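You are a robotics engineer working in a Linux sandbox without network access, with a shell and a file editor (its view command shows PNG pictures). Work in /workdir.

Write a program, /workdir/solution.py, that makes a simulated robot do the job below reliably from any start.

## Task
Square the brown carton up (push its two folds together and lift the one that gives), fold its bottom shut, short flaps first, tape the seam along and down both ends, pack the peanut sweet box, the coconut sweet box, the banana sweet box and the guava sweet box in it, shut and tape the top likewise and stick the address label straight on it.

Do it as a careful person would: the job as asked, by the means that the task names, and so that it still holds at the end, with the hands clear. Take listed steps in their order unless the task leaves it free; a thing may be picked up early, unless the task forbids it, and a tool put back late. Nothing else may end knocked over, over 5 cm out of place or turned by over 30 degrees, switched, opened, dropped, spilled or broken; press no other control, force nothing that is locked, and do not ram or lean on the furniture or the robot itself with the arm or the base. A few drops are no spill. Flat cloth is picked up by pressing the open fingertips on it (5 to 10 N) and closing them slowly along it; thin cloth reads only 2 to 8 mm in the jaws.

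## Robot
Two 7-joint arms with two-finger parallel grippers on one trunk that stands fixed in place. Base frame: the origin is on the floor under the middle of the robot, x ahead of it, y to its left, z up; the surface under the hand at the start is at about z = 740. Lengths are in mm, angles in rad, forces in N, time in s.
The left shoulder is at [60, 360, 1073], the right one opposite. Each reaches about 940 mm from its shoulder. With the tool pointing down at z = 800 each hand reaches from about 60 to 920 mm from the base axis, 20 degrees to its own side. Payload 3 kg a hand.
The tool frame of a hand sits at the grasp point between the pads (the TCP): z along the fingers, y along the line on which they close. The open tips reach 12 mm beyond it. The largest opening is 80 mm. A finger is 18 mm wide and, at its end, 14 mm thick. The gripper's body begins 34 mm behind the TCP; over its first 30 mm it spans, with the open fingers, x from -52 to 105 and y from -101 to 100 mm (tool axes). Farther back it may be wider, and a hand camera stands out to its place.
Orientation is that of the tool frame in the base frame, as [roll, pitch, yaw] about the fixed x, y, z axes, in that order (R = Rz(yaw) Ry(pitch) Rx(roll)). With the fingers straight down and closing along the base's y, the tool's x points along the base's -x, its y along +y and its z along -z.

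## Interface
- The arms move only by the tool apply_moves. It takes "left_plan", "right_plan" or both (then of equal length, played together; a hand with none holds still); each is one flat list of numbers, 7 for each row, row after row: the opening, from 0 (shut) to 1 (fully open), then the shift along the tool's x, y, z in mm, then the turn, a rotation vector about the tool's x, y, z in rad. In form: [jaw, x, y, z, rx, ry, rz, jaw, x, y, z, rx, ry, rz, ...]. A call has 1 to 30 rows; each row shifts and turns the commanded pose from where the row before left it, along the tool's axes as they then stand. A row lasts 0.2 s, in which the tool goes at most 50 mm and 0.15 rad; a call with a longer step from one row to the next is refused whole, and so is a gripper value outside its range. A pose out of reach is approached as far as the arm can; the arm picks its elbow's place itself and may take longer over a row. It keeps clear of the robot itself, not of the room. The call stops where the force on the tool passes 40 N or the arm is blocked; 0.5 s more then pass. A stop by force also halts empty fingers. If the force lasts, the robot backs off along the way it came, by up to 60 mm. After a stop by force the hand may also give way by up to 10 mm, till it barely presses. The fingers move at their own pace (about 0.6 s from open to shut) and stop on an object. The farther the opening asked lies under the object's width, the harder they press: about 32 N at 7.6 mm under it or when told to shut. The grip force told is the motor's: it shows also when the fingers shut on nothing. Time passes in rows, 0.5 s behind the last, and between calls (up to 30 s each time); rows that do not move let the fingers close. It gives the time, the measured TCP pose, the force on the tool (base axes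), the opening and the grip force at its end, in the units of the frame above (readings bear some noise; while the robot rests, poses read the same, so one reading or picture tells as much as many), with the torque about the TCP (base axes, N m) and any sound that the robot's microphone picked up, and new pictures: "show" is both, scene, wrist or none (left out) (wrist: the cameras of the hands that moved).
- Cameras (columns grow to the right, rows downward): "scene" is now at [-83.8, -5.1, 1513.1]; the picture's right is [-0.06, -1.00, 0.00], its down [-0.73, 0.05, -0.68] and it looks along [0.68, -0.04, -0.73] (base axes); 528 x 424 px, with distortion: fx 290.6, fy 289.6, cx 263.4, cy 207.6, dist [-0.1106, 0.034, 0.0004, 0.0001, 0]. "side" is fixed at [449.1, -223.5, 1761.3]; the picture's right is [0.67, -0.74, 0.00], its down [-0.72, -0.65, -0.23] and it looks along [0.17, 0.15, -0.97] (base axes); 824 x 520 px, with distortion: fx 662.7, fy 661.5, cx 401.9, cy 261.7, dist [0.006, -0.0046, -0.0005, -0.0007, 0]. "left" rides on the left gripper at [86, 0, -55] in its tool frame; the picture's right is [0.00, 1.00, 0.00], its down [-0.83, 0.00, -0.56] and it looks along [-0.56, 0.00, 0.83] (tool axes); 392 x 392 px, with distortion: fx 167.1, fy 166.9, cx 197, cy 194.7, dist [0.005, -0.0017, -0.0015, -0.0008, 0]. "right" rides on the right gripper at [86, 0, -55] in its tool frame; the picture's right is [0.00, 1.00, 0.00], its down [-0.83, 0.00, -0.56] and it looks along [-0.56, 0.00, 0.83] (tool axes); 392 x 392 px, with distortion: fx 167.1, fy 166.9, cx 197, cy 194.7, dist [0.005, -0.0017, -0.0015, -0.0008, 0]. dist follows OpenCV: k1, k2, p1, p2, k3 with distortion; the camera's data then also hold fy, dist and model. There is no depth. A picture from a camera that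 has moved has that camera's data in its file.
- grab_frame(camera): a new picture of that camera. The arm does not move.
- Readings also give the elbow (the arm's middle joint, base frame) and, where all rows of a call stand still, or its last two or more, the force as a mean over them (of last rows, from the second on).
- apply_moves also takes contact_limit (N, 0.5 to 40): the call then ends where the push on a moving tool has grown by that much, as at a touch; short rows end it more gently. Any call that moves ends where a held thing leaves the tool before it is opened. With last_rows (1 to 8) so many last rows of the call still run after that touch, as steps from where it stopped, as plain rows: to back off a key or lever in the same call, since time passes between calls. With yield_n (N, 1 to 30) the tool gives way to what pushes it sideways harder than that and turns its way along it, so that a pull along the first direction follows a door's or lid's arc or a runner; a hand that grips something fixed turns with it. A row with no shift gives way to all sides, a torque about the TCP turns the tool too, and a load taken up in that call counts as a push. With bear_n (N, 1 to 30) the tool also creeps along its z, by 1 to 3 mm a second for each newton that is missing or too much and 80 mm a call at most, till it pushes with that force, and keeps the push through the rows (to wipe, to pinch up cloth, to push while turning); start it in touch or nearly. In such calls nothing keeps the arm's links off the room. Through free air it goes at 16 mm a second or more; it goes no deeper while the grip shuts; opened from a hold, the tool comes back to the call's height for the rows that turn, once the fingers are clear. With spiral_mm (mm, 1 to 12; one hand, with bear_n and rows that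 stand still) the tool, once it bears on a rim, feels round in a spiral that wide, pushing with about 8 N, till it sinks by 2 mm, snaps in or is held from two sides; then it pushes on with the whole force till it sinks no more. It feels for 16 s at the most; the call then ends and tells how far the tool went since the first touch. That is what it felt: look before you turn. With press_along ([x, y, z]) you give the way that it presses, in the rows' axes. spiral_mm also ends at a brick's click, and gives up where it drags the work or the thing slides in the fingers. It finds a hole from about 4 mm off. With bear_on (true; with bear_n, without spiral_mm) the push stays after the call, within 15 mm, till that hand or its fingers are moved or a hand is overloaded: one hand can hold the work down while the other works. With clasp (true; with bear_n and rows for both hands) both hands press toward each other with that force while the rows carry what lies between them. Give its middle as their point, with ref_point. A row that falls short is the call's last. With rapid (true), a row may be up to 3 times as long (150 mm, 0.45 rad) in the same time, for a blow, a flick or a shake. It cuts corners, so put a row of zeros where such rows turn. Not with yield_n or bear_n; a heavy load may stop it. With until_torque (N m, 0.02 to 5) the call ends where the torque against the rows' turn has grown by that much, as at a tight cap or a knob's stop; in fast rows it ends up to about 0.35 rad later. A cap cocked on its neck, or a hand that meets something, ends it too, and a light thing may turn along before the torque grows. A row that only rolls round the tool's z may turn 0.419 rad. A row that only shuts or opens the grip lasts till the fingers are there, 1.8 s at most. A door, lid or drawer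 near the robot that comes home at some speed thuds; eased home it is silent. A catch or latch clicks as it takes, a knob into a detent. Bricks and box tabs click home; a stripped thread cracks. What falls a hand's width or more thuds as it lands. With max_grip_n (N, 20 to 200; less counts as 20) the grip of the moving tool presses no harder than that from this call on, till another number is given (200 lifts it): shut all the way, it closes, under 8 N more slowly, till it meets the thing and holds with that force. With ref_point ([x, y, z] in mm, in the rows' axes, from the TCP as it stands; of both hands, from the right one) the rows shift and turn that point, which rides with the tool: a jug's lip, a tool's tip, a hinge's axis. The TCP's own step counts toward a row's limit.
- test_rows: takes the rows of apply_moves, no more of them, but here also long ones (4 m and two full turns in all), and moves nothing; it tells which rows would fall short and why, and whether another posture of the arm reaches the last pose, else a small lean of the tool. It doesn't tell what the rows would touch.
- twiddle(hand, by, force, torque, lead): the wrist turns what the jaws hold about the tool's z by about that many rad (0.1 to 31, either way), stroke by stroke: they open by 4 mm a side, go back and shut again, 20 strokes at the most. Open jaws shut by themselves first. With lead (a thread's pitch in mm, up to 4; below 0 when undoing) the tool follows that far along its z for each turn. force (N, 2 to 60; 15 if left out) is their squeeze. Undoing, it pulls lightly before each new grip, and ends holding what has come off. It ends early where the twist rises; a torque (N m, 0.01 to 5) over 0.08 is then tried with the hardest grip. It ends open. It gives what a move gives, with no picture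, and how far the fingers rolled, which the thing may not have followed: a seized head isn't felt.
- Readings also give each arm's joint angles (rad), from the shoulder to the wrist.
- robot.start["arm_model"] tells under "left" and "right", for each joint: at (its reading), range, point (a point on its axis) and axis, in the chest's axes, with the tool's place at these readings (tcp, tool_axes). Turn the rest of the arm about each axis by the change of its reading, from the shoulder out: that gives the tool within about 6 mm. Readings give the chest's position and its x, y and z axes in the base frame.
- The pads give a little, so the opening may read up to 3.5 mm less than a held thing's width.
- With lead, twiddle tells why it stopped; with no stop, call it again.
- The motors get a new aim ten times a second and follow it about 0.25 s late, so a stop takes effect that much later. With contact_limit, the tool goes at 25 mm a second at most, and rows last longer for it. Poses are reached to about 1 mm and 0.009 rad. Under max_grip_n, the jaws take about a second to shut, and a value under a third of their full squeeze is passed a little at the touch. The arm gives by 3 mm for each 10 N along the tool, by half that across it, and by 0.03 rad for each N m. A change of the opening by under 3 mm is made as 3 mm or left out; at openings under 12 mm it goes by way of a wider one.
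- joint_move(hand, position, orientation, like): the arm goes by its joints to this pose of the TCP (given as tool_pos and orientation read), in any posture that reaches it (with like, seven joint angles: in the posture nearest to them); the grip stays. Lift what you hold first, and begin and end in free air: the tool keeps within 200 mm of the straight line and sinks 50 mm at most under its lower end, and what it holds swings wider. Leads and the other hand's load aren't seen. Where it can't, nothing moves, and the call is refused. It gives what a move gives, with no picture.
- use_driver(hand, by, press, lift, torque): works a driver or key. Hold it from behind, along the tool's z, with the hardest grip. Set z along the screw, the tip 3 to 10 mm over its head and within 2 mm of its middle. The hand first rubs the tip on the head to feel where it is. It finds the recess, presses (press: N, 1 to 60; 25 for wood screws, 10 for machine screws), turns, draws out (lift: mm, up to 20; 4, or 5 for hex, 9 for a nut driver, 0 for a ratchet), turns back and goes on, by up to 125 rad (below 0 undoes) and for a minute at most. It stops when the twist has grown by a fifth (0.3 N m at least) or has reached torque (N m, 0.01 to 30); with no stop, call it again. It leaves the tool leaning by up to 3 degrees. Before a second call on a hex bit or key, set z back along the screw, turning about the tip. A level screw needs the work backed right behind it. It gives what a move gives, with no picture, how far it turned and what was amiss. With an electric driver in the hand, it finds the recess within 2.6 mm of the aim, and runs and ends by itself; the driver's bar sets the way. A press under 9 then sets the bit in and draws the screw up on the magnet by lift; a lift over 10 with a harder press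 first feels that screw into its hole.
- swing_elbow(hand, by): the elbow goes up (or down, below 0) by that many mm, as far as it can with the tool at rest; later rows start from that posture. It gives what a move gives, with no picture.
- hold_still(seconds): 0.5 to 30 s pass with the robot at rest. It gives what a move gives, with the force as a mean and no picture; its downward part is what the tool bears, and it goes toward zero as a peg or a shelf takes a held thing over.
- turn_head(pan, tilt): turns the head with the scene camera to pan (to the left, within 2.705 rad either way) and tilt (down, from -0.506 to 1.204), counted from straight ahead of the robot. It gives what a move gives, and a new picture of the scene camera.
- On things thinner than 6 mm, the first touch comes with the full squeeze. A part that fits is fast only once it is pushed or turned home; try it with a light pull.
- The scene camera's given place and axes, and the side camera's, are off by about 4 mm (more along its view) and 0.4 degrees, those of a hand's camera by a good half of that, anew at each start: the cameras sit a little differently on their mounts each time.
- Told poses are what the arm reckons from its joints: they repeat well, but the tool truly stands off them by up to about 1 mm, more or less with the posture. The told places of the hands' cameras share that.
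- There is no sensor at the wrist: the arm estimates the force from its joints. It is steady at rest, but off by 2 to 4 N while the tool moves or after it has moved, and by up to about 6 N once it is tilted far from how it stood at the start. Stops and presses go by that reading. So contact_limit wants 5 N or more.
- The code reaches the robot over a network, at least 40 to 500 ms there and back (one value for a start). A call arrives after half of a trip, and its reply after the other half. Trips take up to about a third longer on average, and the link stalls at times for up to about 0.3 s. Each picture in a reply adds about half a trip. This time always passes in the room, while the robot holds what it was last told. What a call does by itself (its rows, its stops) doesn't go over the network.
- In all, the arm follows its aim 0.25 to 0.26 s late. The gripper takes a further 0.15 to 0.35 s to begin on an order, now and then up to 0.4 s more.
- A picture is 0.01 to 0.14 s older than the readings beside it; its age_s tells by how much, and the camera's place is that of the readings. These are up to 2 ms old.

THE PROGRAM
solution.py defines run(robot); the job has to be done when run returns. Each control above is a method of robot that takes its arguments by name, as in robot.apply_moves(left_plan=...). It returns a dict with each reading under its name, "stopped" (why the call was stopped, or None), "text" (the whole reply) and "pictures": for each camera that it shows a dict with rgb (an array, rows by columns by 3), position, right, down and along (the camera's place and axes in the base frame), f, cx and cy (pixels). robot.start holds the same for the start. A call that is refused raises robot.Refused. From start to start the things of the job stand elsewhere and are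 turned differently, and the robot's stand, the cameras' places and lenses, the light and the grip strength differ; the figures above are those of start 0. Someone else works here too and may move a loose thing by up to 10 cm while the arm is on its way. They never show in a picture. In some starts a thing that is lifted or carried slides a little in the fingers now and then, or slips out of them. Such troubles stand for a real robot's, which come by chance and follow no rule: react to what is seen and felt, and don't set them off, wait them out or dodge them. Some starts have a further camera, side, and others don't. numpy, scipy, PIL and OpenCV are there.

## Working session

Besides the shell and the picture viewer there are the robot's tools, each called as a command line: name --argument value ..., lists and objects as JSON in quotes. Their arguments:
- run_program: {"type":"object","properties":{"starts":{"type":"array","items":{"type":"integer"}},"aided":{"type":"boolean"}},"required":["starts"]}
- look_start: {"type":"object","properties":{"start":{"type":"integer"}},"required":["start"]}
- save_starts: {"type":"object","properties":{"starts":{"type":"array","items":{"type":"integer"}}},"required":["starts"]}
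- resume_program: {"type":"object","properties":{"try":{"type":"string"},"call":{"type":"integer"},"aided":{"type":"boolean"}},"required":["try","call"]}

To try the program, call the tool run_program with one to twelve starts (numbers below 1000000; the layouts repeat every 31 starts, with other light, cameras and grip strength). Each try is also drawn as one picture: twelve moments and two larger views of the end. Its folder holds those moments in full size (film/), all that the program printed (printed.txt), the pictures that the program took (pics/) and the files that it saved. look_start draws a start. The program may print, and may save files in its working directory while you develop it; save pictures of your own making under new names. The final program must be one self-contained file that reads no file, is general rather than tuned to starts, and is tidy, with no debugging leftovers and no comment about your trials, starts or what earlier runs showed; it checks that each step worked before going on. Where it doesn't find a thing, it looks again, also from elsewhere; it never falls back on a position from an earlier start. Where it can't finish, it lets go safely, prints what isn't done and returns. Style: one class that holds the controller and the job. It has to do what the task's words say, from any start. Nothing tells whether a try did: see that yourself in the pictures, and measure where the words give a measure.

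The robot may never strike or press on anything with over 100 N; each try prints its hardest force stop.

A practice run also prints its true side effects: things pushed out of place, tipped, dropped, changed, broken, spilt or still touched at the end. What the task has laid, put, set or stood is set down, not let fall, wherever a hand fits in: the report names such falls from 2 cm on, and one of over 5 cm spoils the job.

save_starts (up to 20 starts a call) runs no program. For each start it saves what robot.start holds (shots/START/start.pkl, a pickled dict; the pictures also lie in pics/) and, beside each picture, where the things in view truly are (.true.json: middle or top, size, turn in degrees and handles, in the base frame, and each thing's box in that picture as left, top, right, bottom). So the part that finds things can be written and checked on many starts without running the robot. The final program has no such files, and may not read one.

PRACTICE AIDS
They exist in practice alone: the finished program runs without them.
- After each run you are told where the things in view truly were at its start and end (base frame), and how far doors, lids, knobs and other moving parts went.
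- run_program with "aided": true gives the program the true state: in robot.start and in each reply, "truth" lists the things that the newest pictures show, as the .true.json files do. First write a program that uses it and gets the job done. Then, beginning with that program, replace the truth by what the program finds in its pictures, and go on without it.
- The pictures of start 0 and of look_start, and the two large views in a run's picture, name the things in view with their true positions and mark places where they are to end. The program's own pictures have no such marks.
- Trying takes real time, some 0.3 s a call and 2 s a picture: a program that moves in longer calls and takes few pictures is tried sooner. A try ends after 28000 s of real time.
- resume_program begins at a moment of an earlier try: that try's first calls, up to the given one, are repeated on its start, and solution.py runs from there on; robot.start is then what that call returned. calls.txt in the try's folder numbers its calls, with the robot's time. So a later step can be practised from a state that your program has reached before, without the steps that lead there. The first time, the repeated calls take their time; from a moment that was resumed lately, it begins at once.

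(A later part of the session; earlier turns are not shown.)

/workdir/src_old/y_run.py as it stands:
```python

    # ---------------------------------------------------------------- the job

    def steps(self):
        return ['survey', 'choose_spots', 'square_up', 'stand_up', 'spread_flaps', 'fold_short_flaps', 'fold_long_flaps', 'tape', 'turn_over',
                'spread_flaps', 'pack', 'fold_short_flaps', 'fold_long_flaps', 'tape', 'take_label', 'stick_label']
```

```bash
cd /workdir && cp v/final_115.py solution.py && wc -l src/*.py && cat src/d_square.py
```

```text
  230 src/a_head.py
  154 src/a_see.py
  197 src/c_motion.py
  265 src/d_look.py
  253 src/d_square.py
  328 src/e_flaps.py
   46 src/f_late.py
  127 src/g_pack.py
   90 src/h_label.py
   40 src/y_run.py
    4 src/z_tail.py
 1734 total

    # ---------------------------------------------------------------- squaring the carton up

    def room(self, points, spare=(*SWEETS, 'flat')):
        """How far the points stay from the things on the table, but for those named in spare."""
        return min(box_distance(points, *box) for name, box in self.things.items() if name not in spare)

    def room_for(self, name, frame):
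        """How far a thing at this place stays from the others and from the table's edges."""
        return min(frame[0, 3] - self.edge - 10, self.left_edge - frame[1, 3] - 15, self.room(place(frame, outline_of(name)), names_of(name)))

    def in_the_way(self, points):
        return [name for name in self.loose if box_distance(points, self.places[name], SWEETS[name]) < 8]

    def choose_spots(self):
        """Settles where the carton stands and where it is squared up: in reach, and with few boxes in the way."""
        def merit(points, spare_reach, cleared=()):
            return min(self.room(points), spare_reach, 20) - 4 * len(set(self.in_the_way(points)) - set(cleared))

        def low(frame):
            points = place(frame, self.hand_points)
            return points[points[:, 2] < TABLE + FEEDER[2] + 20]

        def standing(x, y):
            palms = [low(self.palm(hand, level(x, y, 0), quarter, angle, away, 8 * (angle > 0))) for hand in HANDS
                     for quarter in (0, 1) for angle in (0, 30, 60, 90) for away in (-5, 14)]
            points = np.vstack([footprint(level(x, y, 0), 240, 190), footprint(level(x, y, 0), 190, 250), *palms])
            left_reach, gun_tail = 815 - np.hypot(x - 5, y - 360), np.hypot(x - 429, y + 337) - SHOULDER
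            return merit(points, min(left_reach, gun_tail)) - abs(x - np.clip(self.edge + 110, 560, 620)) / 20, (x, y), points

        def lying(x, y):
            flat = level(x, y, -90)
            _, left, right, opened = self.squaring_poses(flat)
            pairs = [(left(-118, 1), right(270, 4)), *map(opened, (35, 42, 50, 58, 65, 95))]
            poses = [entry for pair in pairs for entry in zip(HANDS, pair)] + [('left', shift(pairs[-1][0], 25 * Y))]
            tube = vec(x, y + HALF_WIDTH - CARRY)
            stops = [tube, np.maximum(tube, (575, -260)), self.spot]
            points = np.vstack([footprint(shift(flat, -10 * Y), 440, 260), *[low(frame) for _, frame in poses],
                                *[footprint(level(*at, 0), 260, 240) for a, b in zip(stops, stops[1:]) for at in np.linspace(a, b, 3)]])
            effort = np.linalg.norm(flat[:2, 3] - self.places['flat'][:2, 3]) / 50 + 6 * (x < 560)
            return merit(points, min(slack(*entry) for entry in poses), self.in_the_way(standing_points)) - effort, flat, stops[1], points

        least = max(505, self.edge + 85)
        _, self.spot, standing_points = max((standing(x, y) for x in least + np.arange(0, 61, 15) for y in range(-270, -59, 15)), key=first)
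        xs = np.arange(max(440, self.edge + 85), max(600, self.edge + 161), 25)
        _, self.flat_spot, self.tube_spot, points = max((lying(x, y) for x in xs for y in range(-380, -119, 20)), key=first)
        self.reserved = np.vstack([points, standing_points])

    def sliding_way(self, start, goal, room):
        """A short way of frames along which a thing slides from start to goal; room tells how freely it passes a way."""
        yaw, turn = heading(start[:3, 0]), wrap(heading(goal[:3, 0]) - heading(start[:3, 0]))
        ends = vec((*start[:2, 3], yaw), (*goal[:2, 3], yaw + turn))

        def frames(stops):
            return [level(*numbers, start[2, 3]) for a, b in zip(stops, stops[1:])
                    for numbers in np.linspace(a, b, int(np.abs((b - a) / (20, 20, 6)).max()) + 2)[1:]]

        middle = ends.mean(0)
        vias = [(x, y) for x in middle[0] + np.arange(-120, 121, 40) for y in middle[1] + np.arange(-120, 121, 40) if x > self.edge + 50]
        stops = [[ends[0], vec(*via, yaw + a * turn), vec(*via, yaw + b * turn), ends[1]]
                 for via in vias for a, b in ((0, 1), (0, 0), (1, 1), (0.5, 0.5))]
        return [start, *max(map(frames, [ends, *stops]), key=lambda way: min(room(way), 15) - len(way) / 5)]

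    def drag(self, hand, name, way, touch, jaw, force):
        """Presses the fingertips on a thing, in the pose touch, and slides it along the table by the frames of way."""
        self.move(**{hand: self.way_to(hand, shift(touch, 60 * UP), jaw)})
        self.move(**{hand: shift(touch, 7 * UP)}, step=8, spare=names_of(name), contact_limit=TOUCH)
        if name in self.things:
            self.confirm(name, hand, play=10 if name in SWEETS else 30)
        self.press(hand, force, 18, names_of(name))
        touch = np.linalg.inv(way[0]) @ self.target[hand]
        self.bear(**{hand: [frame @ touch for frame in way[1:]]}, step=8, turn=4, spare=names_of(name))
        self.nudge(hand, 80 * UP, spare=names_of(name))
        if name in self.things:
            self.note_place(name, way[-1])

    def drag_carton(self, name, way, height):
        """Drags the flat carton or the lying tube. It lags behind the fingers, so they turn a little farther."""
        turn = wrap(heading(way[-1][:3, 0]) - heading(way[0][:3, 0]))
        touch = pose(way[0][:3, 3] + (height + 12) * UP, tool(-turn / 2 - abs(turn) / 4))
        self.drag('right', name, [*way, way[-1] @ pose((0, 0, 0), spin(UP, 0.08 * turn + np.clip(0.6 * turn, -4, 4)))], touch, 1.0, 12)

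    def pull_clear(self, hand, name, top, grasp_room):
        """Presses on the point top of a thing that is hemmed in or far off and slides it to where grasp_room is enough."""
        def ease(frame, rises=(0, 60, 120)):
            return min(*[self.clearance(shift(frame, rise * UP), 0.2, names_of(name))[0] - 4 for rise in rises], slack(hand, frame))

        thing, outward = self.places[name], heading(top - shoulder(hand))
        touch = max((touching(tool(outward + turn, pitch), top + thing[:3, :3] @ (x, y, 0), UP, 16)
                     for pitch in (0, 10, 20) for x, y in ((0, 0), (0, 12), (0, -12), (22, 0), (-22, 0))
                     for turn in sorted(range(-90, 91, 15), key=abs)),
                    key=lambda frame: min(ease(frame), 10))
        room, free = self.room_for(name, thing) - 1, ease(touch) - 1
        for margin, distance, direction in product((10, 6), range(20, 260, 15), range(0, 360, 12)):
            stages = np.linspace(0, distance * spin(UP, direction) @ X, distance // 12 + 1)
            if (all(self.room_for(name, shift(thing, by)) > min(room, margin - 4) and ease(shift(touch, by), [0]) > min(free, margin - 6)
                    for by in stages[::-1]) and grasp_room(shift(thing, stages[-1])) > margin):
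                return self.drag(hand, name, [shift(thing, by) for by in stages], touch, 0.2, 7 if name in SWEETS else 12)
        raise Trouble(f'there is no room to take the {name}')

    def lay_flat(self):
        """Slides the flat carton to where it is squared, with its bottom flaps toward the robot."""
        outline = lattice(vec(-184, -127, 5), vec(184, 127, 5.1), 30)
        outline = outline[(np.abs(outline[:, :2]) == (184, 127)).any(1) & (outline[:, 2] == 5)]
        for _ in range(8):
            flat = self.find('flat')
            way = self.sliding_way(flat, self.flat_spot, lambda frames: self.room(sweep(frames, outline)))
            swept = np.vstack([self.reserved, *[footprint(frame, 370, 260) for frame in way[2::2]]])
            self.needed = np.vstack([swept, footprint(flat, 370, 260)])
            awkward = [name for name in SWEETS if name in self.in_the_way(swept) or self.later_room(name, self.places[name]) < 5]
            if awkward:
                self.clear_boxes(awkward)
            elif np.less(offset(flat, self.flat_spot), (12, 4)).all():
                self.forget('flat')
                return flat
            else:
                self.drag_carton('flat', way, 10)
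        raise Trouble('the flat carton does not slide')

    def squaring_poses(self, flat, sag=0.0):
        """Functions that give the hands' poses for squaring up the flat carton, in the frame of its lower long wall.

        The left fingertips, which hang lower than aimed by sag, skim the table.
        """
        frame, yaw, wall = shift(flat, -HALF_WIDTH * flat[:3, 0]), heading(flat[:3, 0]), 2 * HALF_WIDTH

        def left(x, z, pitch=0.0):
            orientation = tool(yaw, pitch)
            return pose(place(frame, (x, 0, z + sag + 18 * sin(pitch))) - orientation @ (-9, 0, 12), orientation)

        def right(x, z, tilt=15, finger=HOOK):
            orientation = spin(frame[:3, 0], -tilt) @ tool(yaw + 135)
            return pose(place(frame, (x, 20 if finger is HOOK else -36, z)) - orientation @ finger, orientation)

        def opened(angle):
            """Both hands with the short walls at angle; the left one keeps its body off the rising wall."""
            squeeze, carry = np.interp(angle, [10, 25, 40], [14, 1, 0]), np.interp(angle, [25, 65], [0, CARRY])
            pitch = np.interp(angle, [35, 65], [0, 22])
            body = place(np.linalg.inv(frame) @ left(-HALF_LENGTH, 1, pitch), self.hand_points)
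            body = body[body[:, 2] < wall]
            depth = ((body[:, 0] + HALF_LENGTH) * sin(angle) - (body[:, 2] - BOARD) * cos(angle) + BOARD).max() / sin(angle)
            return (left(-HALF_LENGTH - max(0, depth) * (angle > 45) + squeeze + carry, np.interp(angle, [15, 25, 45], [2, 4, 6]), pitch),
                    right(HALF_LENGTH + wall * cos(angle) + BOARD * sin(angle) - squeeze + carry, max(4, wall * sin(angle) - 5)))

        return frame, left, right, opened

    def square_up(self):
        """Pushes the folds together, lifts the right one, and bends the open tube past square so that it stays."""
        flat = self.lay_flat()
        frame, left, right, _ = self.squaring_poses(flat)
        self.move(left=self.way_to('left', left(-115, 30), 0.75), right=self.way_to('right', right(267, 30), 1.0))
        self.move(left=left(-115, 6), right=right(267, 6), step=5, contact_limit=TOUCH)
        self.confirm('flat', *HANDS)
        _, left, right, opened = self.squaring_poses(flat, self.press('left', 8, 12) - left(-115, 0)[2, 3])

        def both(angles, step):
            lefts, rights = zip(*map(opened, angles))
            self.bear(left=list(lefts), right=list(rights), step=step)

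        def squeeze():
            return (self.force('right') - self.force('left')) @ frame[:3, 0] / 2

        self.move(left=[left(-115, 2), left(-91, 2)], right=[right(267, 4), right(241, 4)], step=3)
        if squeeze() < 16:
            raise Trouble('the folds are not between the fingers')
        self.move(right=[opened(5)[1], opened(10)[1]], step=2)
        both((15, 20, 25), 4)
        both((30, 35, 40), 8)
        if squeeze() > 14:
            raise Trouble('the carton does not open')
        both(range(45, 96, 5), 8)
        self.bend_tube(frame, right)

    def bend_tube(self, frame, right):
        """Takes the open tube over with one fingertip on its top, leans it far past square and lets it come back."""
        x, wall = place(np.linalg.inv(frame) @ self.target['right'], THUMB)[0], 2 * HALF_WIDTH

        def top(angle, lead, depth):
            return right(x + wall * (cos(angle) - cos(92)) - lead, 2 * BOARD + wall * sin(angle) - depth, -4, THUMB)

        self.move(right=right(x, 151.5, 8, THUMB), step=3, turn=3)
        self.move(left=[shift(self.target['left'], -out * frame[:3, 0] + up * UP) for out, up in ((15, 0), (60, 60), (160, 200))])
        self.move(right=right(x, 152, -4, THUMB), turn=4)
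        self.bear(right=[top(a, np.interp(a, [90, 105], [0, 4]), np.interp(a, [100, 134], [5, 1])) for a in np.linspace(92, 134, 8)], step=16)
        self.wait(20)
        self.bear(right=[top(angle, 0, 0) for angle in np.linspace(134, 88, 8)] + [top(88, 0, -40)], step=16)
        self.centre, self.along = place(frame, (CARRY, 0, HALF_WIDTH + BOARD)), frame[:3, 0]
        _, yaw, (angle,) = self.fit_carton(HANDS, (tube_shape, heading(self.along), [85]))
        self.along = spin(UP, yaw) @ X
        if abs(angle - 90) > 20:
            raise Trouble('the carton does not stay square')

    @staticmethod
    def pinch(frame, hinge, inward):
        """The pose in which the right hand pinches a long flap; hinge and the way toward it are given in frame."""
        return frame @ pose(hinge - 66 * inward, aim(cos(25) * inward + sin(25) * X, cos(25) * X - sin(25) * inward))

    def upright_pinch(self, x, y, yaw, rise=0):
        """The pose in which the right hand holds the standing tube, whose heading is counted from 180."""
        return self.pinch(level(x, y, 180 + yaw, TABLE + LONG_HINGE + FLAP + rise), vec(10, HALF_WIDTH + BOARD / 2, LONG_HINGE), -UP)

    def take_flap(self, way):
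        self.move(right=way[:-2])
        self.move(right=way[-2:], step=20)
        if not 2.5 < self.grip('right', 0, max_grip_n=200) < 6:
            raise Trouble('the flap is not between the fingers')

    def carry_tube(self, yaw):
        """Turns the hanging tube from this heading and stands it on its spot."""
        start, goal = vec(*self.centre[:2], yaw), vec(*self.spot, 0)
        self.move(right=[self.upright_pinch(*numbers, 20) for numbers in np.linspace(start, goal, 4)[1:]], step=20, turn=5)
        self.centre[:2], self.along = self.spot, X
        self.move(right=self.upright_pinch(*goal, 5), step=4)
        self.grip('right', 0.5)
        self.move(right=self.target['right'] @ pose((0, 0, -70)))

    def tip_up(self, yaw, angle):
        """Takes the lying tube by its upper bottom flap and stands it up, or slides it to where the hand can do so."""
        tube = level(*self.centre[:2], yaw, TABLE + HALF_WIDTH + BOARD)
        grasp = self.pinch(tube, vec(HALF_WIDTH * cos(angle), -LONG_HINGE, HALF_WIDTH * sin(angle) + 1.5), cos(22) * Y - sin(22) * UP)
        ready = shift(grasp, -28 * tube[:3, 1])
        approach = [*self.way_to('right', shift(ready, 45 * UP), 1.0), ready, grasp]
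        tipping = [shift(turn_about(grasp, tube[:3, 3], -tube[:3, 0], turn), np.interp(turn, [0, 15, 45], [0, 45, 75]) * UP)
                   for turn in (5, 10, 15, 30, 45, 60, 70)]
        if self.reachable(right=approach + tipping):
            self.take_flap(approach)
            self.move(right=tipping, step=15, turn=4)
            self.carry_tube(yaw + 180)
        else:
            way = self.sliding_way(tube, level(*self.tube_spot, -90, tube[2, 3]), lambda frames: 15)
            self.drag_carton('tube', way, BOARD - HALF_WIDTH + 2 * HALF_WIDTH * sin(angle))
            self.centre[:2], self.along, self.tube_spot = self.tube_spot, -Y, self.tube_spot + 15

    def stand_up(self):
        """Stands the tube on its top flaps at its spot, its length pointing ahead."""
        height = TABLE + LONG_HINGE + FLAP
        for _ in range(6):
            yaw = heading(self.along)
            standing, yaw, angles = self.fit_carton(HANDS, (tube_shape, wrap(yaw + 90, 180) - 90, [85]), (carton_shape(height), yaw, []))
            self.along = spin(UP, yaw) @ X
            if standing and np.linalg.norm(self.centre[:2] - self.spot) < 18 and abs(wrap(yaw, 180)) < 4:
                self.centre[2], self.along, self.flaps = height, spin(UP, wrap(yaw, 180)) @ X, [0] * 4
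                return
            self.park(*HANDS)
            if standing:
                yaw = wrap(yaw - 45, 180) + 45
                grasp = self.upright_pinch(*self.centre[:2], yaw)
                self.take_flap([*self.way_to('right', grasp @ pose((0, 0, -70)), 0.7, 1080), grasp @ pose((0, 0, -40)), grasp])
                self.nudge('right', 20 * UP, step=5)
                self.carry_tube(yaw)
            else:
                self.tip_up(yaw, angles[0])
        raise Trouble('the carton does not stand on its spot')
```

```bash
cd /workdir && cat src/a_head.py && cat src/y_run.py && cat exp/short.py && cat mk
```

```text
"""Square, close, tape, pack and label a carton with two arms.

Lengths are in mm, forces in N and angles in degrees; poses are 4 x 4 matrices in the base frame.
"""
from contextlib import suppress
from functools import partial
from itertools import product
from types import SimpleNamespace

import cv2
import numpy as np
from scipy.ndimage import binary_erosion, binary_fill_holes
from scipy.optimize import minimize
from scipy.spatial.transform import Rotation

HANDS = ('left', 'right')
SIDE = {'left': 1, 'right': -1}
X, Y, UP = np.eye(3)
TABLE = 740.0

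# How far an arm gives for each newton, the push that ends a careful approach, and how often a step is tried.
GIVE, TOUCH, TRIES = 0.3, 10, 5

# The carton: half its inner length and width, the board, the flaps and their hinges' distance from its middle.
HALF_LENGTH, HALF_WIDTH, BOARD, FLAP = 105.0, 75.0, 3.5, 76.0
LONG_HINGE, SHORT_HINGE = 51.0, 47.0
LID = LONG_HINGE + BOARD / 2
FLAT, SHUT = (360, 250, 8), (217, 157, 109)

# Squaring up: the fingertips that lift the fold and press on the tube, and how far the carton slides to the right.
HOOK, THUMB, CARRY = np.array([-9, -40, 12]), np.array([-9, 40, 12]), 127

# The tape gun in its own frame: the roller's middle and radius, and where the handle is taken.
ROLLER, ROLLER_RADIUS, GUN_GRIP = np.array([141.4, -49.6, 0.0]), 12.3, (-40, -17.5, 7)
GUN_HEIGHT, HUB, HANDLE = TABLE + 29, (35.5, 11, 27), ((127, 20, 26), (-87.5, -17, 0))

# The gun may come to rest on an edge, on its tail and its roller or its roll: what then points up in its frame, and that frame's height.
GUN_ON_EDGE = (((0.115, 0.993, 0), TABLE + 45), ((0.37, -0.93, 0), TABLE + 49.5))

PUT_BACK = 'put the tape gun back'

LABEL, FEEDER = (100, 64), (118, 120, 75)
SWEETS = {'peanut': (85, 52, 38), 'coconut': (80, 55, 34), 'banana': (88, 48, 30), 'guava': (75, 50, 36)}
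PACKING_PITCH, ASIDE_PITCHES = {'peanut': -28, 'coconut': -28, 'banana': 0, 'guava': 0}, (0, 16, 28)

# The boxes that the gun, the label on its feeder and the carton fill, in their own frames: middle and size.
PARTS = {'gun': {'gun': ((70, -30, 0), (168, 66, 58)), 'roll': ((37, 12, 0), (104, 104, 58)), 'handle': ((-85, -17.5, 0), (136, 24, 36))},
         'label': {'label': ((0, 0, 0), (*LABEL, 2)), 'feeder': ((33, 0, -FEEDER[2] / 2), FEEDER)},
         'flat': {'flat': ((0, 0, 4), FLAT)},
         'carton': {'carton': ((0, 0, 90), (225, 165, 180)), 'flaps': ((0, 0, 135), (215, 275, 65))}}

# Colours relative to the table's: the hues they lie between and their least strength.
COLOURS = {'card': (-72, -28, 0.24), 'gun': (-20, 14, 0.5), 'handle': (-25, 25, 0.3), 'peanut': (-92, -66, 0.7),
           'coconut': (125, 180, 0.28), 'banana': (-150, -98, 0.33), 'guava': (4, 40, 0.33),
           'cream': (-105, -70, 0.27), 'brown': (-70, -20, 0.55), 'tape': (-75, -15, 0.38)}
BANDS = {'peanut': 'brown', 'coconut': 'white', 'banana': 'cream', 'guava': 'white'}

# How far an arm's housing swings out round its shoulder, and the usual joint angles of the parked arms in rad.
SHOULDER = 135
POSTURE = {'left': [0.0, -0.5, 0.0, 2.6, 0.0, 1.05, 0.0], 'right': [-0.4, -0.45, 0.0, 2.55, 0.0, 1.05, -0.4]}

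# The hand's body, block, camera and wrist as boxes in the tool frame.
HAND_PARTS = [((-20, -102, -60), (20, 102, -35)), ((-30, -102, -105), (30, 102, -60)), ((-53, -16, -84), (-30, 16, -46)),
              ((30, -20, -83), (108, 20, -46)), ((-45, -45, -250), (45, 45, -115)), ((-20, -100, -160), (20, -45, -120))]


class Trouble(Exception):
    """A step did not work."""


def vec(*values):
    return np.array(values, float)


def first(entry):
    return entry[0]


def unit(v):
    return np.asarray(v, float) / np.linalg.norm(v)


def sin(degrees):
    return np.sin(np.radians(degrees))


def cos(degrees):
    return np.cos(np.radians(degrees))


def wrap(degrees, period=360):
    return (degrees + period / 2) % period - period / 2


def heading(v):
    return np.degrees(np.arctan2(v[1], v[0]))


def spin(axis, degrees):
    return cv2.Rodrigues(np.radians(degrees) * np.asarray(axis, float))[0]


def aim(z, x):
    """The orientation with this z axis and its x axis as near to x as can be."""
    z = unit(z)
    x = unit(x - z * (x @ z))
    return np.column_stack([x, np.cross(z, x), z])


def tool(yaw=0.0, pitch=0.0):
    """The fingers pointing down and pitched toward the heading yaw, the camera behind them."""
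    return spin(UP, yaw) @ spin(Y, -pitch) @ aim(-UP, -X)


def pose(point, orientation=np.eye(3)):
    frame = np.eye(4)
    frame[:3, :3], frame[:3, 3] = orientation, point
    return frame


def place(frame, points):
    return np.asarray(points, float) @ frame[:3, :3].T + frame[:3, 3]


def shift(frame, by):
    return pose(frame[:3, 3] + by, frame[:3, :3])


def turn_about(frame, point, axis, degrees):
    rotation = spin(axis, degrees)
    return pose(point + rotation @ (frame[:3, 3] - point), rotation @ frame[:3, :3])


def turn_between(a, b):
    return Rotation.from_matrix(a[:3, :3].T @ b[:3, :3]).as_rotvec()


def offset(a, b):
    """The distance and the angle between two frames."""
    return np.linalg.norm(a[:3, 3] - b[:3, 3]), np.degrees(np.linalg.norm(turn_between(a, b)))


def yaw_of(frame):
    """The heading of a tool's pose once its fingers are swung straight down."""
    swing = Rotation.align_vectors([-UP], [frame[:3, 2]])[0]
    return heading(swing.apply(-frame[:3, 0]))


def wrist_yaw(hand, yaw):
    """A tool's heading, counted within the range through which the hand's wrist turns."""
    return wrap(yaw + 45 * SIDE[hand]) - 45 * SIDE[hand]


def shoulder(hand):
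    return vec(60, 360 * SIDE[hand], 1073)


def slack(hand, frame):
    """How much farther the arm could stretch in this pose of its tool."""
    back = shoulder(hand) - place(frame, (0, 0, -210))
    return 715 - np.linalg.norm(back - 88 * unit(back - frame[:3, 2] * (back @ frame[:3, 2])))


def lattice(low, high, pitch=14):
    """Points spread over the faces of a box."""
    axes = [np.linspace(a, b, int(np.ceil((b - a) / pitch)) + 1) for a, b in zip(low, high)]
    points = np.stack(np.meshgrid(*axes), -1).reshape(-1, 3)
    return points[((points == low) | (points == high)).any(1)]


def footprint(frame, length, width):
    """Points that fill a rectangle on the table."""
    xs, ys = (np.linspace(-half, half, int(half // 14) + 2) for half in (length / 2, width / 2))
    return place(level(*frame[:2, 3], heading(frame[:3, 0]), TABLE + 10), [(x, y, 0) for x in xs for y in ys])


def finger_points(jaw):
    return vec(*[(x, side * (40 * jaw + y), z) for x in (-9, 0, 9) for side in (-1, 1)
                 for z, thickness in ((12, 14), (0, 16), (-12, 19), (-24, 24), (-35, 26)) for y in (0, thickness)])


def box_distance(points, frame, size):
    """How far the nearest of the points lies outside a box; below zero inside it."""
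    beyond = np.abs((points - frame[:3, 3]) @ frame[:3, :3]) - np.divide(size, 2)
    return (np.linalg.norm(np.maximum(beyond, 0), axis=-1) + np.minimum(beyond.max(-1), 0)).min()


def parts_of(name, frame):
    """The boxes, as frame and size, that a thing fills at this place."""
    parts = {name: ((0, 0, 0), SWEETS[name])} if name in SWEETS else PARTS[name]
    return {part: (frame @ pose(middle), size) for part, (middle, size) in parts.items()}


def outline_of(name, pitch=20):
    """Points on the faces of a thing, in its own frame."""
    return np.vstack([place(frame, lattice(-vec(*size) / 2, vec(*size) / 2, pitch)) for frame, size in parts_of(name, np.eye(4)).values()])


def sweep(frames, points):
    return np.vstack([place(frame, points) for frame in frames])


def names_of(name):
    return list(PARTS.get(name, [name]))


def touching(orientation, point, normal, gap=0.0):
    """The tool's pose in which the fingertips just meet, at this point, a face with this outward normal."""
    tips = vec(*[(x, y, 12) for x in (-9, 9) for y in (-13 - gap / 2, 13 + gap / 2)]) @ orientation.T
    depth = tips @ normal
    return pose(point - tips[depth < depth.min() + 1.5].mean(0), orientation)


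def on_flap(hinge, inward, angle, radius):
    """A point on the outer face of a flap that is folded inward by angle, and that face's normal."""
    normal = sin(angle) * UP - cos(angle) * inward
    return hinge + radius * (cos(angle) * UP + sin(angle) * inward) + BOARD / 2 * normal, normal


def look_pose(point, yaw, lean, distance):
    """The tool's pose in which its camera sees point, clear of the fingers, along a line that leans toward yaw."""
    orientation = tool(yaw, lean - 12)
    return pose(point - distance * tool(yaw, lean)[:, 2] - orientation @ vec(86, 0, -55), orientation)


def gun_frame(roller, down, travel):
    """The gun's frame with its roller at this point, pointing along down and taping along travel."""
    y = -aim(down, travel)[:, 0]
    axes = np.column_stack([unit(down), y, np.cross(unit(down), y)])
    return pose(roller - axes @ ROLLER, axes)

    # ---------------------------------------------------------------- the job

    def steps(self):
        def shut(side, play):
            return [(f'fold the short {side} flaps', self.fold_short_flaps), (f'fold the long {side} flaps', self.fold_long_flaps),
                    (f'tape the {side}', self.tape), (PUT_BACK, partial(self.return_gun, play))]

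        return [('find the things', self.survey), ('square the carton up', self.square_up), ('stand it up', self.stand_up),
                ('spread the bottom flaps', self.spread_flaps), *shut('bottom', (120, 40)),
                ('turn the carton over', self.turn_over), ('spread the top flaps', self.spread_flaps),
                *[(f'pack the {name} sweet box', partial(self.pack, name)) for name in SWEETS], *shut('top', (20, 10)),
                ('lay the label on', self.lay_label), ('press the label on', self.press_label)]

    def persist(self, step):
        """Tries a step until it works, backing off and looking again after each trouble; gives the last trouble if it never does."""
        trouble = None
        for _ in range(TRIES):
            try:
                if trouble and self.flaps:
                    self.find_carton()
                step()
                return None
            except (Trouble, self.robot.Refused) as error:
                trouble = error
                self.retreat()
        return trouble

    def run(self):
        """Works through the steps. Only a gun that cannot be put back does not hold up the rest."""
        steps, undone = self.steps(), []
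        for index, (words, step) in enumerate(steps):
            undone = [entry for entry in undone if not entry.startswith(words)]
            trouble = self.persist(step)
            if trouble:
                undone.append(f'{words} ({trouble})')
            if trouble and words != PUT_BACK:
                undone += [later for later, _ in steps[index + 1:]]
                break
        print('Not done: ' + ', '.join(undone) if undone else 'The carton is packed, taped and labelled.')

def run(robot):
    s = boot(robot); s.robot.n = 294; s.edge = 250; s.jaw = {h: 0.0 for h in HANDS}
    L, R = s.measured('left'), s.measured('right')
    s.along = unit((R[:3, 3] - L[:3, 3]) * (1, 1, 0)); s.centre = vec(505, -180, TABLE + 127)
    outward, across = {'left': -s.along, 'right': s.along}, np.cross(UP, s.along)
    def push(hand, angle, back=0, apart=0):
        hinge = s.centre + (HALF_LENGTH + BOARD / 2) * outward[hand] + SHORT_HINGE * UP
        point, normal = on_flap(hinge, -outward[hand], angle, np.interp(angle, [0, 55, 85], [62, 55, 42]))
        point += np.interp(angle, [30, 75], [0, apart]) * SIDE[hand] * across
        lean = 30 if hand == 'left' else np.interp(angle, [0, 20, 80], [2, 8, 15])
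        return touching(tool(heading(-outward[hand]), lean), point + back * normal, normal)
    s.centre += (L[:3, 3] - push('left', 0, 6)[:3, 3]) * (1, 1, 0)
    print('believed', s.centre, heading(s.along))
    def note(tag):
        s.truth = {}
        for c in ('scene', 'left', 'right'): s.picture(c)
        K, th, fl = s.true_carton(); print(tag, None if K is None else (K[:3, 3], round(heading(K[:3, 0]), 1), round(K[2, 2], 3)), round(th, 1), fl, s.force('left'), s.force('right'))
    note('start')
    apart = next((a for a in (0, 8, 16) if s.reachable(**{h: [push(h, angle, 0, a) for angle in range(0, 106, 15)] for h in HANDS})), 24); print('apart', apart)
    for a in range(0, 106, 15):
        try: s.move(**{h: push(h, a, 0, apart) for h in HANDS}, step=6)
        except Trouble as e: print(str(e)[:80]); break
        finally: note(a)
#!/usr/bin/env python3
"""mk exp.py [runprefix checkpoint]  -> solution.py (dev build);  mk final -> tidy build"""
import sys, glob, pickle, base64, py_compile
src = ''.join(open(f).read() for f in sorted(glob.glob('src/*.py')))
if sys.argv[1] != 'final':
    src += open('dev.py').read() + open('aid.py').read() + open(sys.argv[1]).read()
    import os; src += '\nFROM, UNTIL = %r, %r\n' % (os.environ.get('FROM') or (sys.argv[3] if len(sys.argv) > 3 else None), os.environ.get('UNTIL'))
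    src += 'CKNAME = %r\n' % (sys.argv[3] if len(sys.argv) > 3 else '')
    if len(sys.argv) > 2:
        d = glob.glob('runs/%s*' % sys.argv[2])[0]; ck = pickle.load(open(d + '/ck.pkl', 'rb'))
        n, st = ck[sys.argv[3]]
        if len(sys.argv) > 4: n = int(sys.argv[4])
        print('try', d[5:], 'call', n, [l for l in open(d + '/calls.txt') if l.split() and l.split()[0] == str(n)])
        src += '\nCK = %r\n' % base64.b64encode(pickle.dumps((n, st)))
open('solution.py', 'w').write(src); py_compile.compile('solution.py', doraise=True)
```

```bash
cd /workdir && cat src/a_see.py src/c_motion.py
```

```text
def ramp(value, middle, width):
    return np.clip((value - middle) / width + 0.5, 0, 1)


def corners(size, middle=(0, 0, 0)):
    return vec(*[(x, y, z) for x in (-0.5, 0.5) for y in (-0.5, 0.5) for z in (-0.5, 0.5)]) * size + middle


def level(x, y, yaw, z=TABLE):
    return pose((x, y, z), spin(UP, yaw))


def numbers_of(frame):
    """The place and the heading of a level frame."""
    return vec(*frame[:2, 3], heading(frame[:3, 0]))


def project(view, points):
    """The pixels of points and their depths."""
    image = points @ view.matrix[:, :3].T + view.matrix[:, 3]
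    return image[..., :2] / np.maximum(image[..., 2:], 15), image[..., 2]


def from_above(view, image, xs, ys, z):
    """An image of the view redrawn on a level grid, rows along x and columns along y."""
    grid = np.stack(np.broadcast_arrays(xs[:, None], ys[None], z), -1)
    return cv2.remap(np.float32(image * view.seen), np.float32(project(view, grid)[0]), None, cv2.INTER_LINEAR)


def in_sight(view, shape):
    """The share of a shape's corners that the view shows."""
    columns, rows = np.int32(project(view, np.vstack(shape))[0]).T
    inside = (columns >= 0) & (columns < view.seen.shape[1]) & (rows >= 0) & (rows < view.seen.shape[0])
    return view.seen[rows[inside], columns[inside]].sum() / len(rows)


def colour(view, name):
    """How much each pixel shows the named colour, from 0 to 1."""
    if name == 'white':
        return ramp(view.light, 0.42, 0.25) * (1 - ramp(view.strength, 0.4, 0.15))
    if name in ('dark', 'black'):
        return 1 - ramp(view.light, -0.4 if name == 'dark' else -0.6, 0.25)
    if name == 'table':
        return (1 - ramp(view.strength, 0.09, 0.05)) * (1 - ramp(np.abs(view.light), 0.4, 0.15))
    low, high, least = COLOURS[name]
    return ramp(view.hue, low, 6) * (1 - ramp(view.hue, high, 6)) * ramp(view.strength, least, 0.6 * least)


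def evidence(view, names):
    """From 1 where a pixel shows one of the colours to -1 where it shows none; 0 where it is hidden."""
    shown = np.max([colour(view, name) for name in names], 0)
    shown = cv2.morphologyEx(shown, cv2.MORPH_CLOSE, np.ones((3, 3), np.uint8))
    if 'card' in names:
        shown = np.maximum(shown, binary_erosion(binary_fill_holes(shown > 0.5)))
    return (2 * shown - 1) * view.seen


def outline_score(views, images, shapes, margin):
    """A function that sums the views' images inside the outline of a shape (convex sets of points) near these shapes."""
    around = np.vstack([part + margin * way for shape in shapes for part in shape for way in (X, -X, Y, -Y)])
    crops = []
    for view, image in zip(views, images):
        pixels = project(view, around)[0]
        low, high = np.clip([pixels.min(0) - 3, pixels.max(0) + 4], 0, view.seen.shape[::-1]).astype(int)
        if (high - low).min() > 4:
            zoom = int(np.clip(420 // (high - low).max(), 1, 4))
            crop = np.float32(image[low[1]:high[1], low[0]:high[0]])
            crops.append((view, low - 0.5 + 0.5 / zoom, zoom, cv2.resize(crop, None, fx=zoom, fy=zoom)))

    def score(shape):
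        total = 0.0
        for view, origin, zoom, crop in crops:
            mask = np.zeros(crop.shape, np.uint8)
            for part in shape:
                pixels = (project(view, part)[0] - origin) * zoom * 16
                cv2.fillConvexPoly(mask, cv2.convexHull(np.int32(np.round(pixels))), 1, shift=4)
            total += cv2.mean(crop, mask)[0] * cv2.countNonZero(mask) / zoom ** 2
        return total

    return score


def agreement(views, images, shape):
    """The mean of the images over what the views show of a shape."""
    seen = outline_score(views, [view.seen for view in views], [shape], 5)(shape)
    return outline_score(views, images, [shape], 5)(shape) / max(seen, 30)


def fit(views, names, shape, starts, steps, margin=35):
    """The numbers with which shape best matches the colours, searched from the best starts, and the match, up to 1."""
    starts, steps, images = np.array(starts, float), np.array(steps, float), [evidence(view, names) for view in views]
    score = outline_score(views, images, [shape(*start) for start in starts], margin)

    def improve(numbers, scale):
        simplex = np.vstack([numbers / steps, numbers / steps + scale * np.eye(len(steps))])
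        options = {'initial_simplex': simplex, 'xatol': 0.03 * scale, 'fatol': np.inf, 'maxfev': 70 * len(steps)}
        found = minimize(lambda scaled: -score(shape(*scaled * steps)), simplex[0], method='Nelder-Mead', options=options)
        return found.x * steps, -found.fun

    starts = sorted(starts, key=lambda start: -score(shape(*start)))[:3]
    best = max((improve(start, 1) for start in starts), key=lambda found: found[1])[0]
    best = improve(improve(best, -0.6)[0], 0.3)[0]
    return best, agreement(views, images, shape(*best))


def box_shape(size, z):
    return lambda x, y, yaw: [place(level(x, y, yaw, z), corners(size))]


def gun_shape(x, y, yaw):
    """The red parts of the lying tape gun: its handle and the hub of its roll."""
    hub = HUB + vec(*[(35 * cos(angle), 35 * sin(angle), -1) for angle in range(0, 360, 20)])
    return [place(level(x, y, yaw, GUN_HEIGHT), part) for part in (corners(*HANDLE), hub)]


def on_edge(rest, x, y, yaw):
    """The frame of the gun in one of its ways to rest on an edge."""
    return level(x, y, yaw, rest[1]) @ pose((0, 0, 0), aim(rest[0], X).T)


def gun_body(frame):
    """The gun's handle, its roll, and its roller with the tape that runs to it."""
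    rim = vec(*[(cos(angle), sin(angle), side) for angle in range(0, 360, 20) for side in (-1, 1)])
    roll = (*HUB[:2], 1) + rim * (52, 52, 25)
    return [place(frame, part) for part in (corners(*HANDLE), roll, np.vstack([ROLLER + rim * (12, 12, 24), roll[4:6]]))]


def tube_shape(x, y, yaw, angle):
    """The carton lying open on a long wall, its short walls at angle to the table."""
    lean = HALF_WIDTH * cos(angle)
    section = [(side * (HALF_LENGTH + BOARD) + top * lean, BOARD + (top + 1) * HALF_WIDTH * sin(angle) + top * BOARD)
               for side in (-1, 1) for top in (-1, 1)]
    return [place(level(x, y, yaw), [(along, end * (LONG_HINGE + FLAP), z) for along, z in section for end in (-1, 1)])]


def carton_shape(height):
    """The standing carton with its middle at this height and its upper flaps folded inward by their angles."""
    outer = vec(HALF_LENGTH + BOARD, HALF_WIDTH + BOARD, 0)
    body = corners(2 * outer + (height - TABLE + LONG_HINGE) * UP, (TABLE - height + LONG_HINGE) / 2 * UP)

    def shape(x, y, yaw, left=0, right=0, near=0, far=0):
        parts = [body]
        for outward, angle, hinge in ((Y, left, LONG_HINGE), (-Y, right, LONG_HINGE), (-X, near, SHORT_HINGE), (X, far, SHORT_HINGE)):
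            root = outward * (outer - BOARD / 2) + hinge * UP
            edge = np.cross(UP, outward) * (outer - BOARD - 1)
            angle = min(angle, 90)
            tip, normal = FLAP * (cos(angle) * UP - sin(angle) * outward), sin(angle) * UP + cos(angle) * outward
            parts.append(root + tip / 2 + corners((1, 2, BOARD)) @ vec(tip, edge, normal))
        frame = level(x, y, yaw, height)
        return [place(frame, part) for part in parts]

    return shape


class CartonPacker:
    """The controller and the job."""

    def __init__(self, robot):
        self.robot = robot
        self.reading, self.heard = {}, []
        self.take(robot.start)
        self.target = {hand: self.measured(hand) for hand in HANDS}
        self.jaw = {hand: 1.0 for hand in HANDS}
        self.hand_points = np.vstack([lattice(*part) for part in HAND_PARTS])
        self.put_down = {}  # for a hand that holds something, the function that sets it down safely

        self.greys, self.mounts = {}, {hand: [] for hand in HANDS}
        self.edge = self.left_edge = self.back = 500.0
        self.places, self.things = {}, {}  # the frames of what has been found, and the boxes to keep clear of
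        self.spot = self.flat_spot = self.tube_spot = self.reserved = self.needed = None

        self.centre, self.along = None, X
        self.flaps = None  # the angles of the upper flaps while the carton stands: left, right, near, far
        self.quarters = [0, 1]
        self.loose = list(SWEETS)
        self.gun_home = self.in_gun = None
        self.bite = 0

    # ---------------------------------------------------------------- moving

    def take(self, reply):
        self.reading.update(reply)
        if reply.get('heard'):
            self.heard += [sound.strip() for sound in str(reply['heard']).split(',')]
        return reply

    def measured(self, hand):
        turn = Rotation.from_euler('xyz', self.reading[hand + '_orientation'])
        return pose(self.reading[hand + '_tool_pos'], turn.as_matrix())

    def force(self, hand):
        return np.array(self.reading[hand + '_contact_force'])

    def gap(self, hand):
        return self.reading[hand + '_finger_gap']

    def clearance(self, frame, jaw, spare=(), things=None):
        """The least distance from a hand in this pose to the things on the table, and the nearest thing."""
        body = place(frame, self.hand_points)
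        points = np.vstack([body, place(frame, finger_points(jaw))])
        distances = [(box_distance(points, *box), name) for name, box in (things or self.things).items() if name not in spare]
        return min(distances + [(body[:, 2].min() - TABLE, 'table')])

    def interpolate(self, ways, step, turn, low_step=10):
        """Cuts ways of poses or (pose, opening) pairs, played together, into rows of (pose, opening).

        The rows are short among the things on the table, and sink slowly wherever a hand could come down on the carton.
        """
        now = {hand: (self.target[hand], self.jaw[hand]) for hand in ways}
        rows = {hand: [] for hand in ways}
        for index in range(max(map(len, ways.values()))):
            legs = {}
            for hand, way in ways.items():
                entry = way[min(index, len(way) - 1)]
                goal, jaw = entry if isinstance(entry, tuple) else (entry, now[hand][1])
                start = now[hand][0]
                goal = start if goal is None else goal
                legs[hand] = (start, goal[:3, 3] - start[:3, 3], turn_between(start, goal), jaw)
                now[hand] = (goal, jaw)
            length = max(np.linalg.norm(leg[1]) for leg in legs.values())
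            angle = max(np.degrees(np.linalg.norm(leg[2])) for leg in legs.values())
            sinking = max(-leg[1][2] for leg in legs.values())
            part, height = 0.0, min(leg[0][2, 3] for leg in legs.values())
            while part < 1 - 1e-9:
                short, drop = (min(step, np.interp(height - TABLE, [top, top + 45], [low_step, step])) for top in (95, 260))
                part += (1 - part) / np.ceil((1 - part) * max(length / short, sinking / (1.3 * drop), angle / turn, 1) - 1e-6)
                for hand, (start, travel, rotation, jaw) in legs.items():
                    turned = start[:3, :3] @ cv2.Rodrigues(rotation * part)[0]
                    rows[hand].append((pose(start[:3, 3] + travel * part, turned), jaw))
                height = min(sequence[-1][0][2, 3] for sequence in rows.values())
        return rows

    def plans(self, rows):
        plans = {}
        for hand, sequence in rows.items():
            before, numbers = self.target[hand], []
            for frame, jaw in sequence:
                travel = before[:3, :3].T @ (frame[:3, 3] - before[:3, 3])
                numbers += [jaw, *travel, *turn_between(before, frame)]
                before = frame
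            plans[hand + '_plan'] = [float(number) for number in numbers]
        return plans

    @staticmethod
    def ways(left, right):
        given = {'left': left, 'right': right}
        return {hand: way if isinstance(way, list) else [way] for hand, way in given.items() if way is not None}

    def falls_short(self, plans):
        text = self.robot.test_rows(**plans)['text']
        return text if 'fall short' in text else None

    def reachable(self, left=None, right=None):
        rows = self.interpolate(self.ways(left, right), 2000, 100, 2000)
        return not self.falls_short(self.plans({hand: every[::-((len(every) + 29) // 30)][::-1] for hand, every in rows.items()}))

    def move(self, left=None, right=None, step=45.0, turn=8.0, spare=(), **options):
        """Takes the hands along their ways. Only the things named in spare may be touched."""
        rows = self.interpolate(self.ways(left, right), step, turn)
        for hand, sequence in rows.items():
            least = min(1, self.clearance(self.target[hand], self.jaw[hand], spare)[0] - 1)
            distance, name = min(self.clearance(*row, spare) for row in sequence)
            if distance < least:
                raise Trouble(f'the {hand} hand would meet the {name}')
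        for index in range(0, len(next(iter(rows.values()))), 30):
            batch = {hand: sequence[index:index + 30] for hand, sequence in rows.items()}
            plans = self.plans(batch)
            short = self.falls_short(plans)
            if short:
                raise Trouble('out of reach: ' + short)
            stopped = self.take(self.robot.apply_moves(**plans, **options))['stopped']
            for hand, sequence in batch.items():
                self.target[hand], self.jaw[hand] = sequence[-1]
            if stopped:
                self.target.update({hand: self.measured(hand) for hand in batch})
                if 'left the tool' in stopped:
                    self.put_down.clear()
                raise Trouble(stopped)

    def way_to(self, hand, goal, jaw=None, height=1020.0):
        """A way up, across and down to goal on which the wrist stays within its range."""
        start = self.target[hand]
        ends = [shift(frame, max(0, height - frame[2, 3]) * UP) for frame in (start, goal)]
        ends = [shift(end, max(0, 15 - slack(hand, end)) * unit((shoulder(hand) - end[:3, 3]) * (1, 1, 0))) for end in ends]
        yaws = [wrist_yaw(hand, yaw_of(frame)) for frame in (start, goal)]
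        parts = np.linspace(0, 1, int(abs(yaws[1] - yaws[0]) // 100) + 2)[1:-1]
        between = [pose((1 - p) * ends[0][:3, 3] + p * ends[1][:3, 3], tool(np.interp(p, [0, 1], yaws))) for p in parts]
        return [ends[0], *between, (ends[1], self.jaw[hand] if jaw is None else jaw), goal]

    def nudge(self, hand, by, **options):
        self.move(**{hand: shift(self.target[hand], by)}, **options)

    def bear(self, left=None, right=None, **options):
        """Takes hands that bear on something along their ways, and carries on after a jolt that has passed."""
        ways = self.ways(left, right)
        for _ in range(3):
            try:
                return self.move(**ways, **options)
            except Trouble as trouble:
                if 'force on the tool' not in str(trouble) or max(np.linalg.norm(self.force(hand)) for hand in ways) > 25:
                    raise
                done = np.sum([[sum(offset(frame, self.target[hand])) for frame in way] for hand, way in ways.items()], 0).argmin()
                ways = {hand: way[done:] for hand, way in ways.items()}
        return self.move(**ways, **options)

    def grip(self, hand, jaw, **options):
        self.move(**{hand: [(None, jaw)] * 3}, **options)
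        return self.gap(hand)

    def press(self, hand, force, reach, spare=()):
        """Lowers a hand in small steps, by reach at most, until it pushes with about force; gives its height at the touch."""
        rest, lowest = self.force(hand)[2], self.target[hand][2, 3] - reach
        load = 0
        while load < force - 2:
            if self.target[hand][2, 3] < lowest:
                raise Trouble(f'the {hand} hand finds nothing to press on')
            self.bear(**{hand: shift(self.target[hand], -np.clip(GIVE * (force - load), 1, 3) * UP)}, step=2, spare=spare)
            load = self.force(hand)[2] - rest
        return self.target[hand][2, 3] + GIVE * load

    def wait(self, seconds):
        self.take(self.robot.hold_still(seconds=seconds))

    def picture(self, camera):
        return self.take(self.robot.grab_frame(camera=camera))['pictures'][camera]

    def park(self, *hands):
        """Raises the hands, takes them to their own sides and sets the arms in their usual posture; a wound-up arm goes by its joints."""
        goals = {hand: pose((430, 430 * SIDE[hand] - 90, 1060), tool()) for hand in hands}
        ways = {hand: self.way_to(hand, goal) for hand, goal in goals.items()}
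        if self.reachable(**ways):
            self.move(**ways)
        for hand, goal in goals.items():
            if np.abs(vec(*self.reading[hand + '_joint angles']) - POSTURE[hand]).max() > 0.35:
                self.take(self.robot.joint_move(hand=hand, position=goal[:3, 3].tolist(), orientation=[np.pi, 0.0, np.pi], like=POSTURE[hand]))
                self.target[hand] = goal

    def retreat(self):
        """Sets down what is held, frees the hands and takes them out of the way, the empty ones first."""
        for hand in sorted(HANDS, key=lambda hand: hand in self.put_down):
            actions = [partial(self.grip, hand, min(1, self.gap(hand) / 80 + 0.2), spare=self.things),
                       lambda: self.nudge(hand, -40 * self.target[hand][:3, 2], step=15, spare=self.things),
                       lambda: self.nudge(hand, max(0, 1000 - self.target[hand][2, 3]) * UP, step=25, spare=self.things)]
            for action in [self.put_down.pop(hand), *actions] if hand in self.put_down else actions:
                with suppress(Trouble, self.robot.Refused):
                    action()
        for hand in HANDS:
            with suppress(Trouble, self.robot.Refused):
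                self.park(hand)
```

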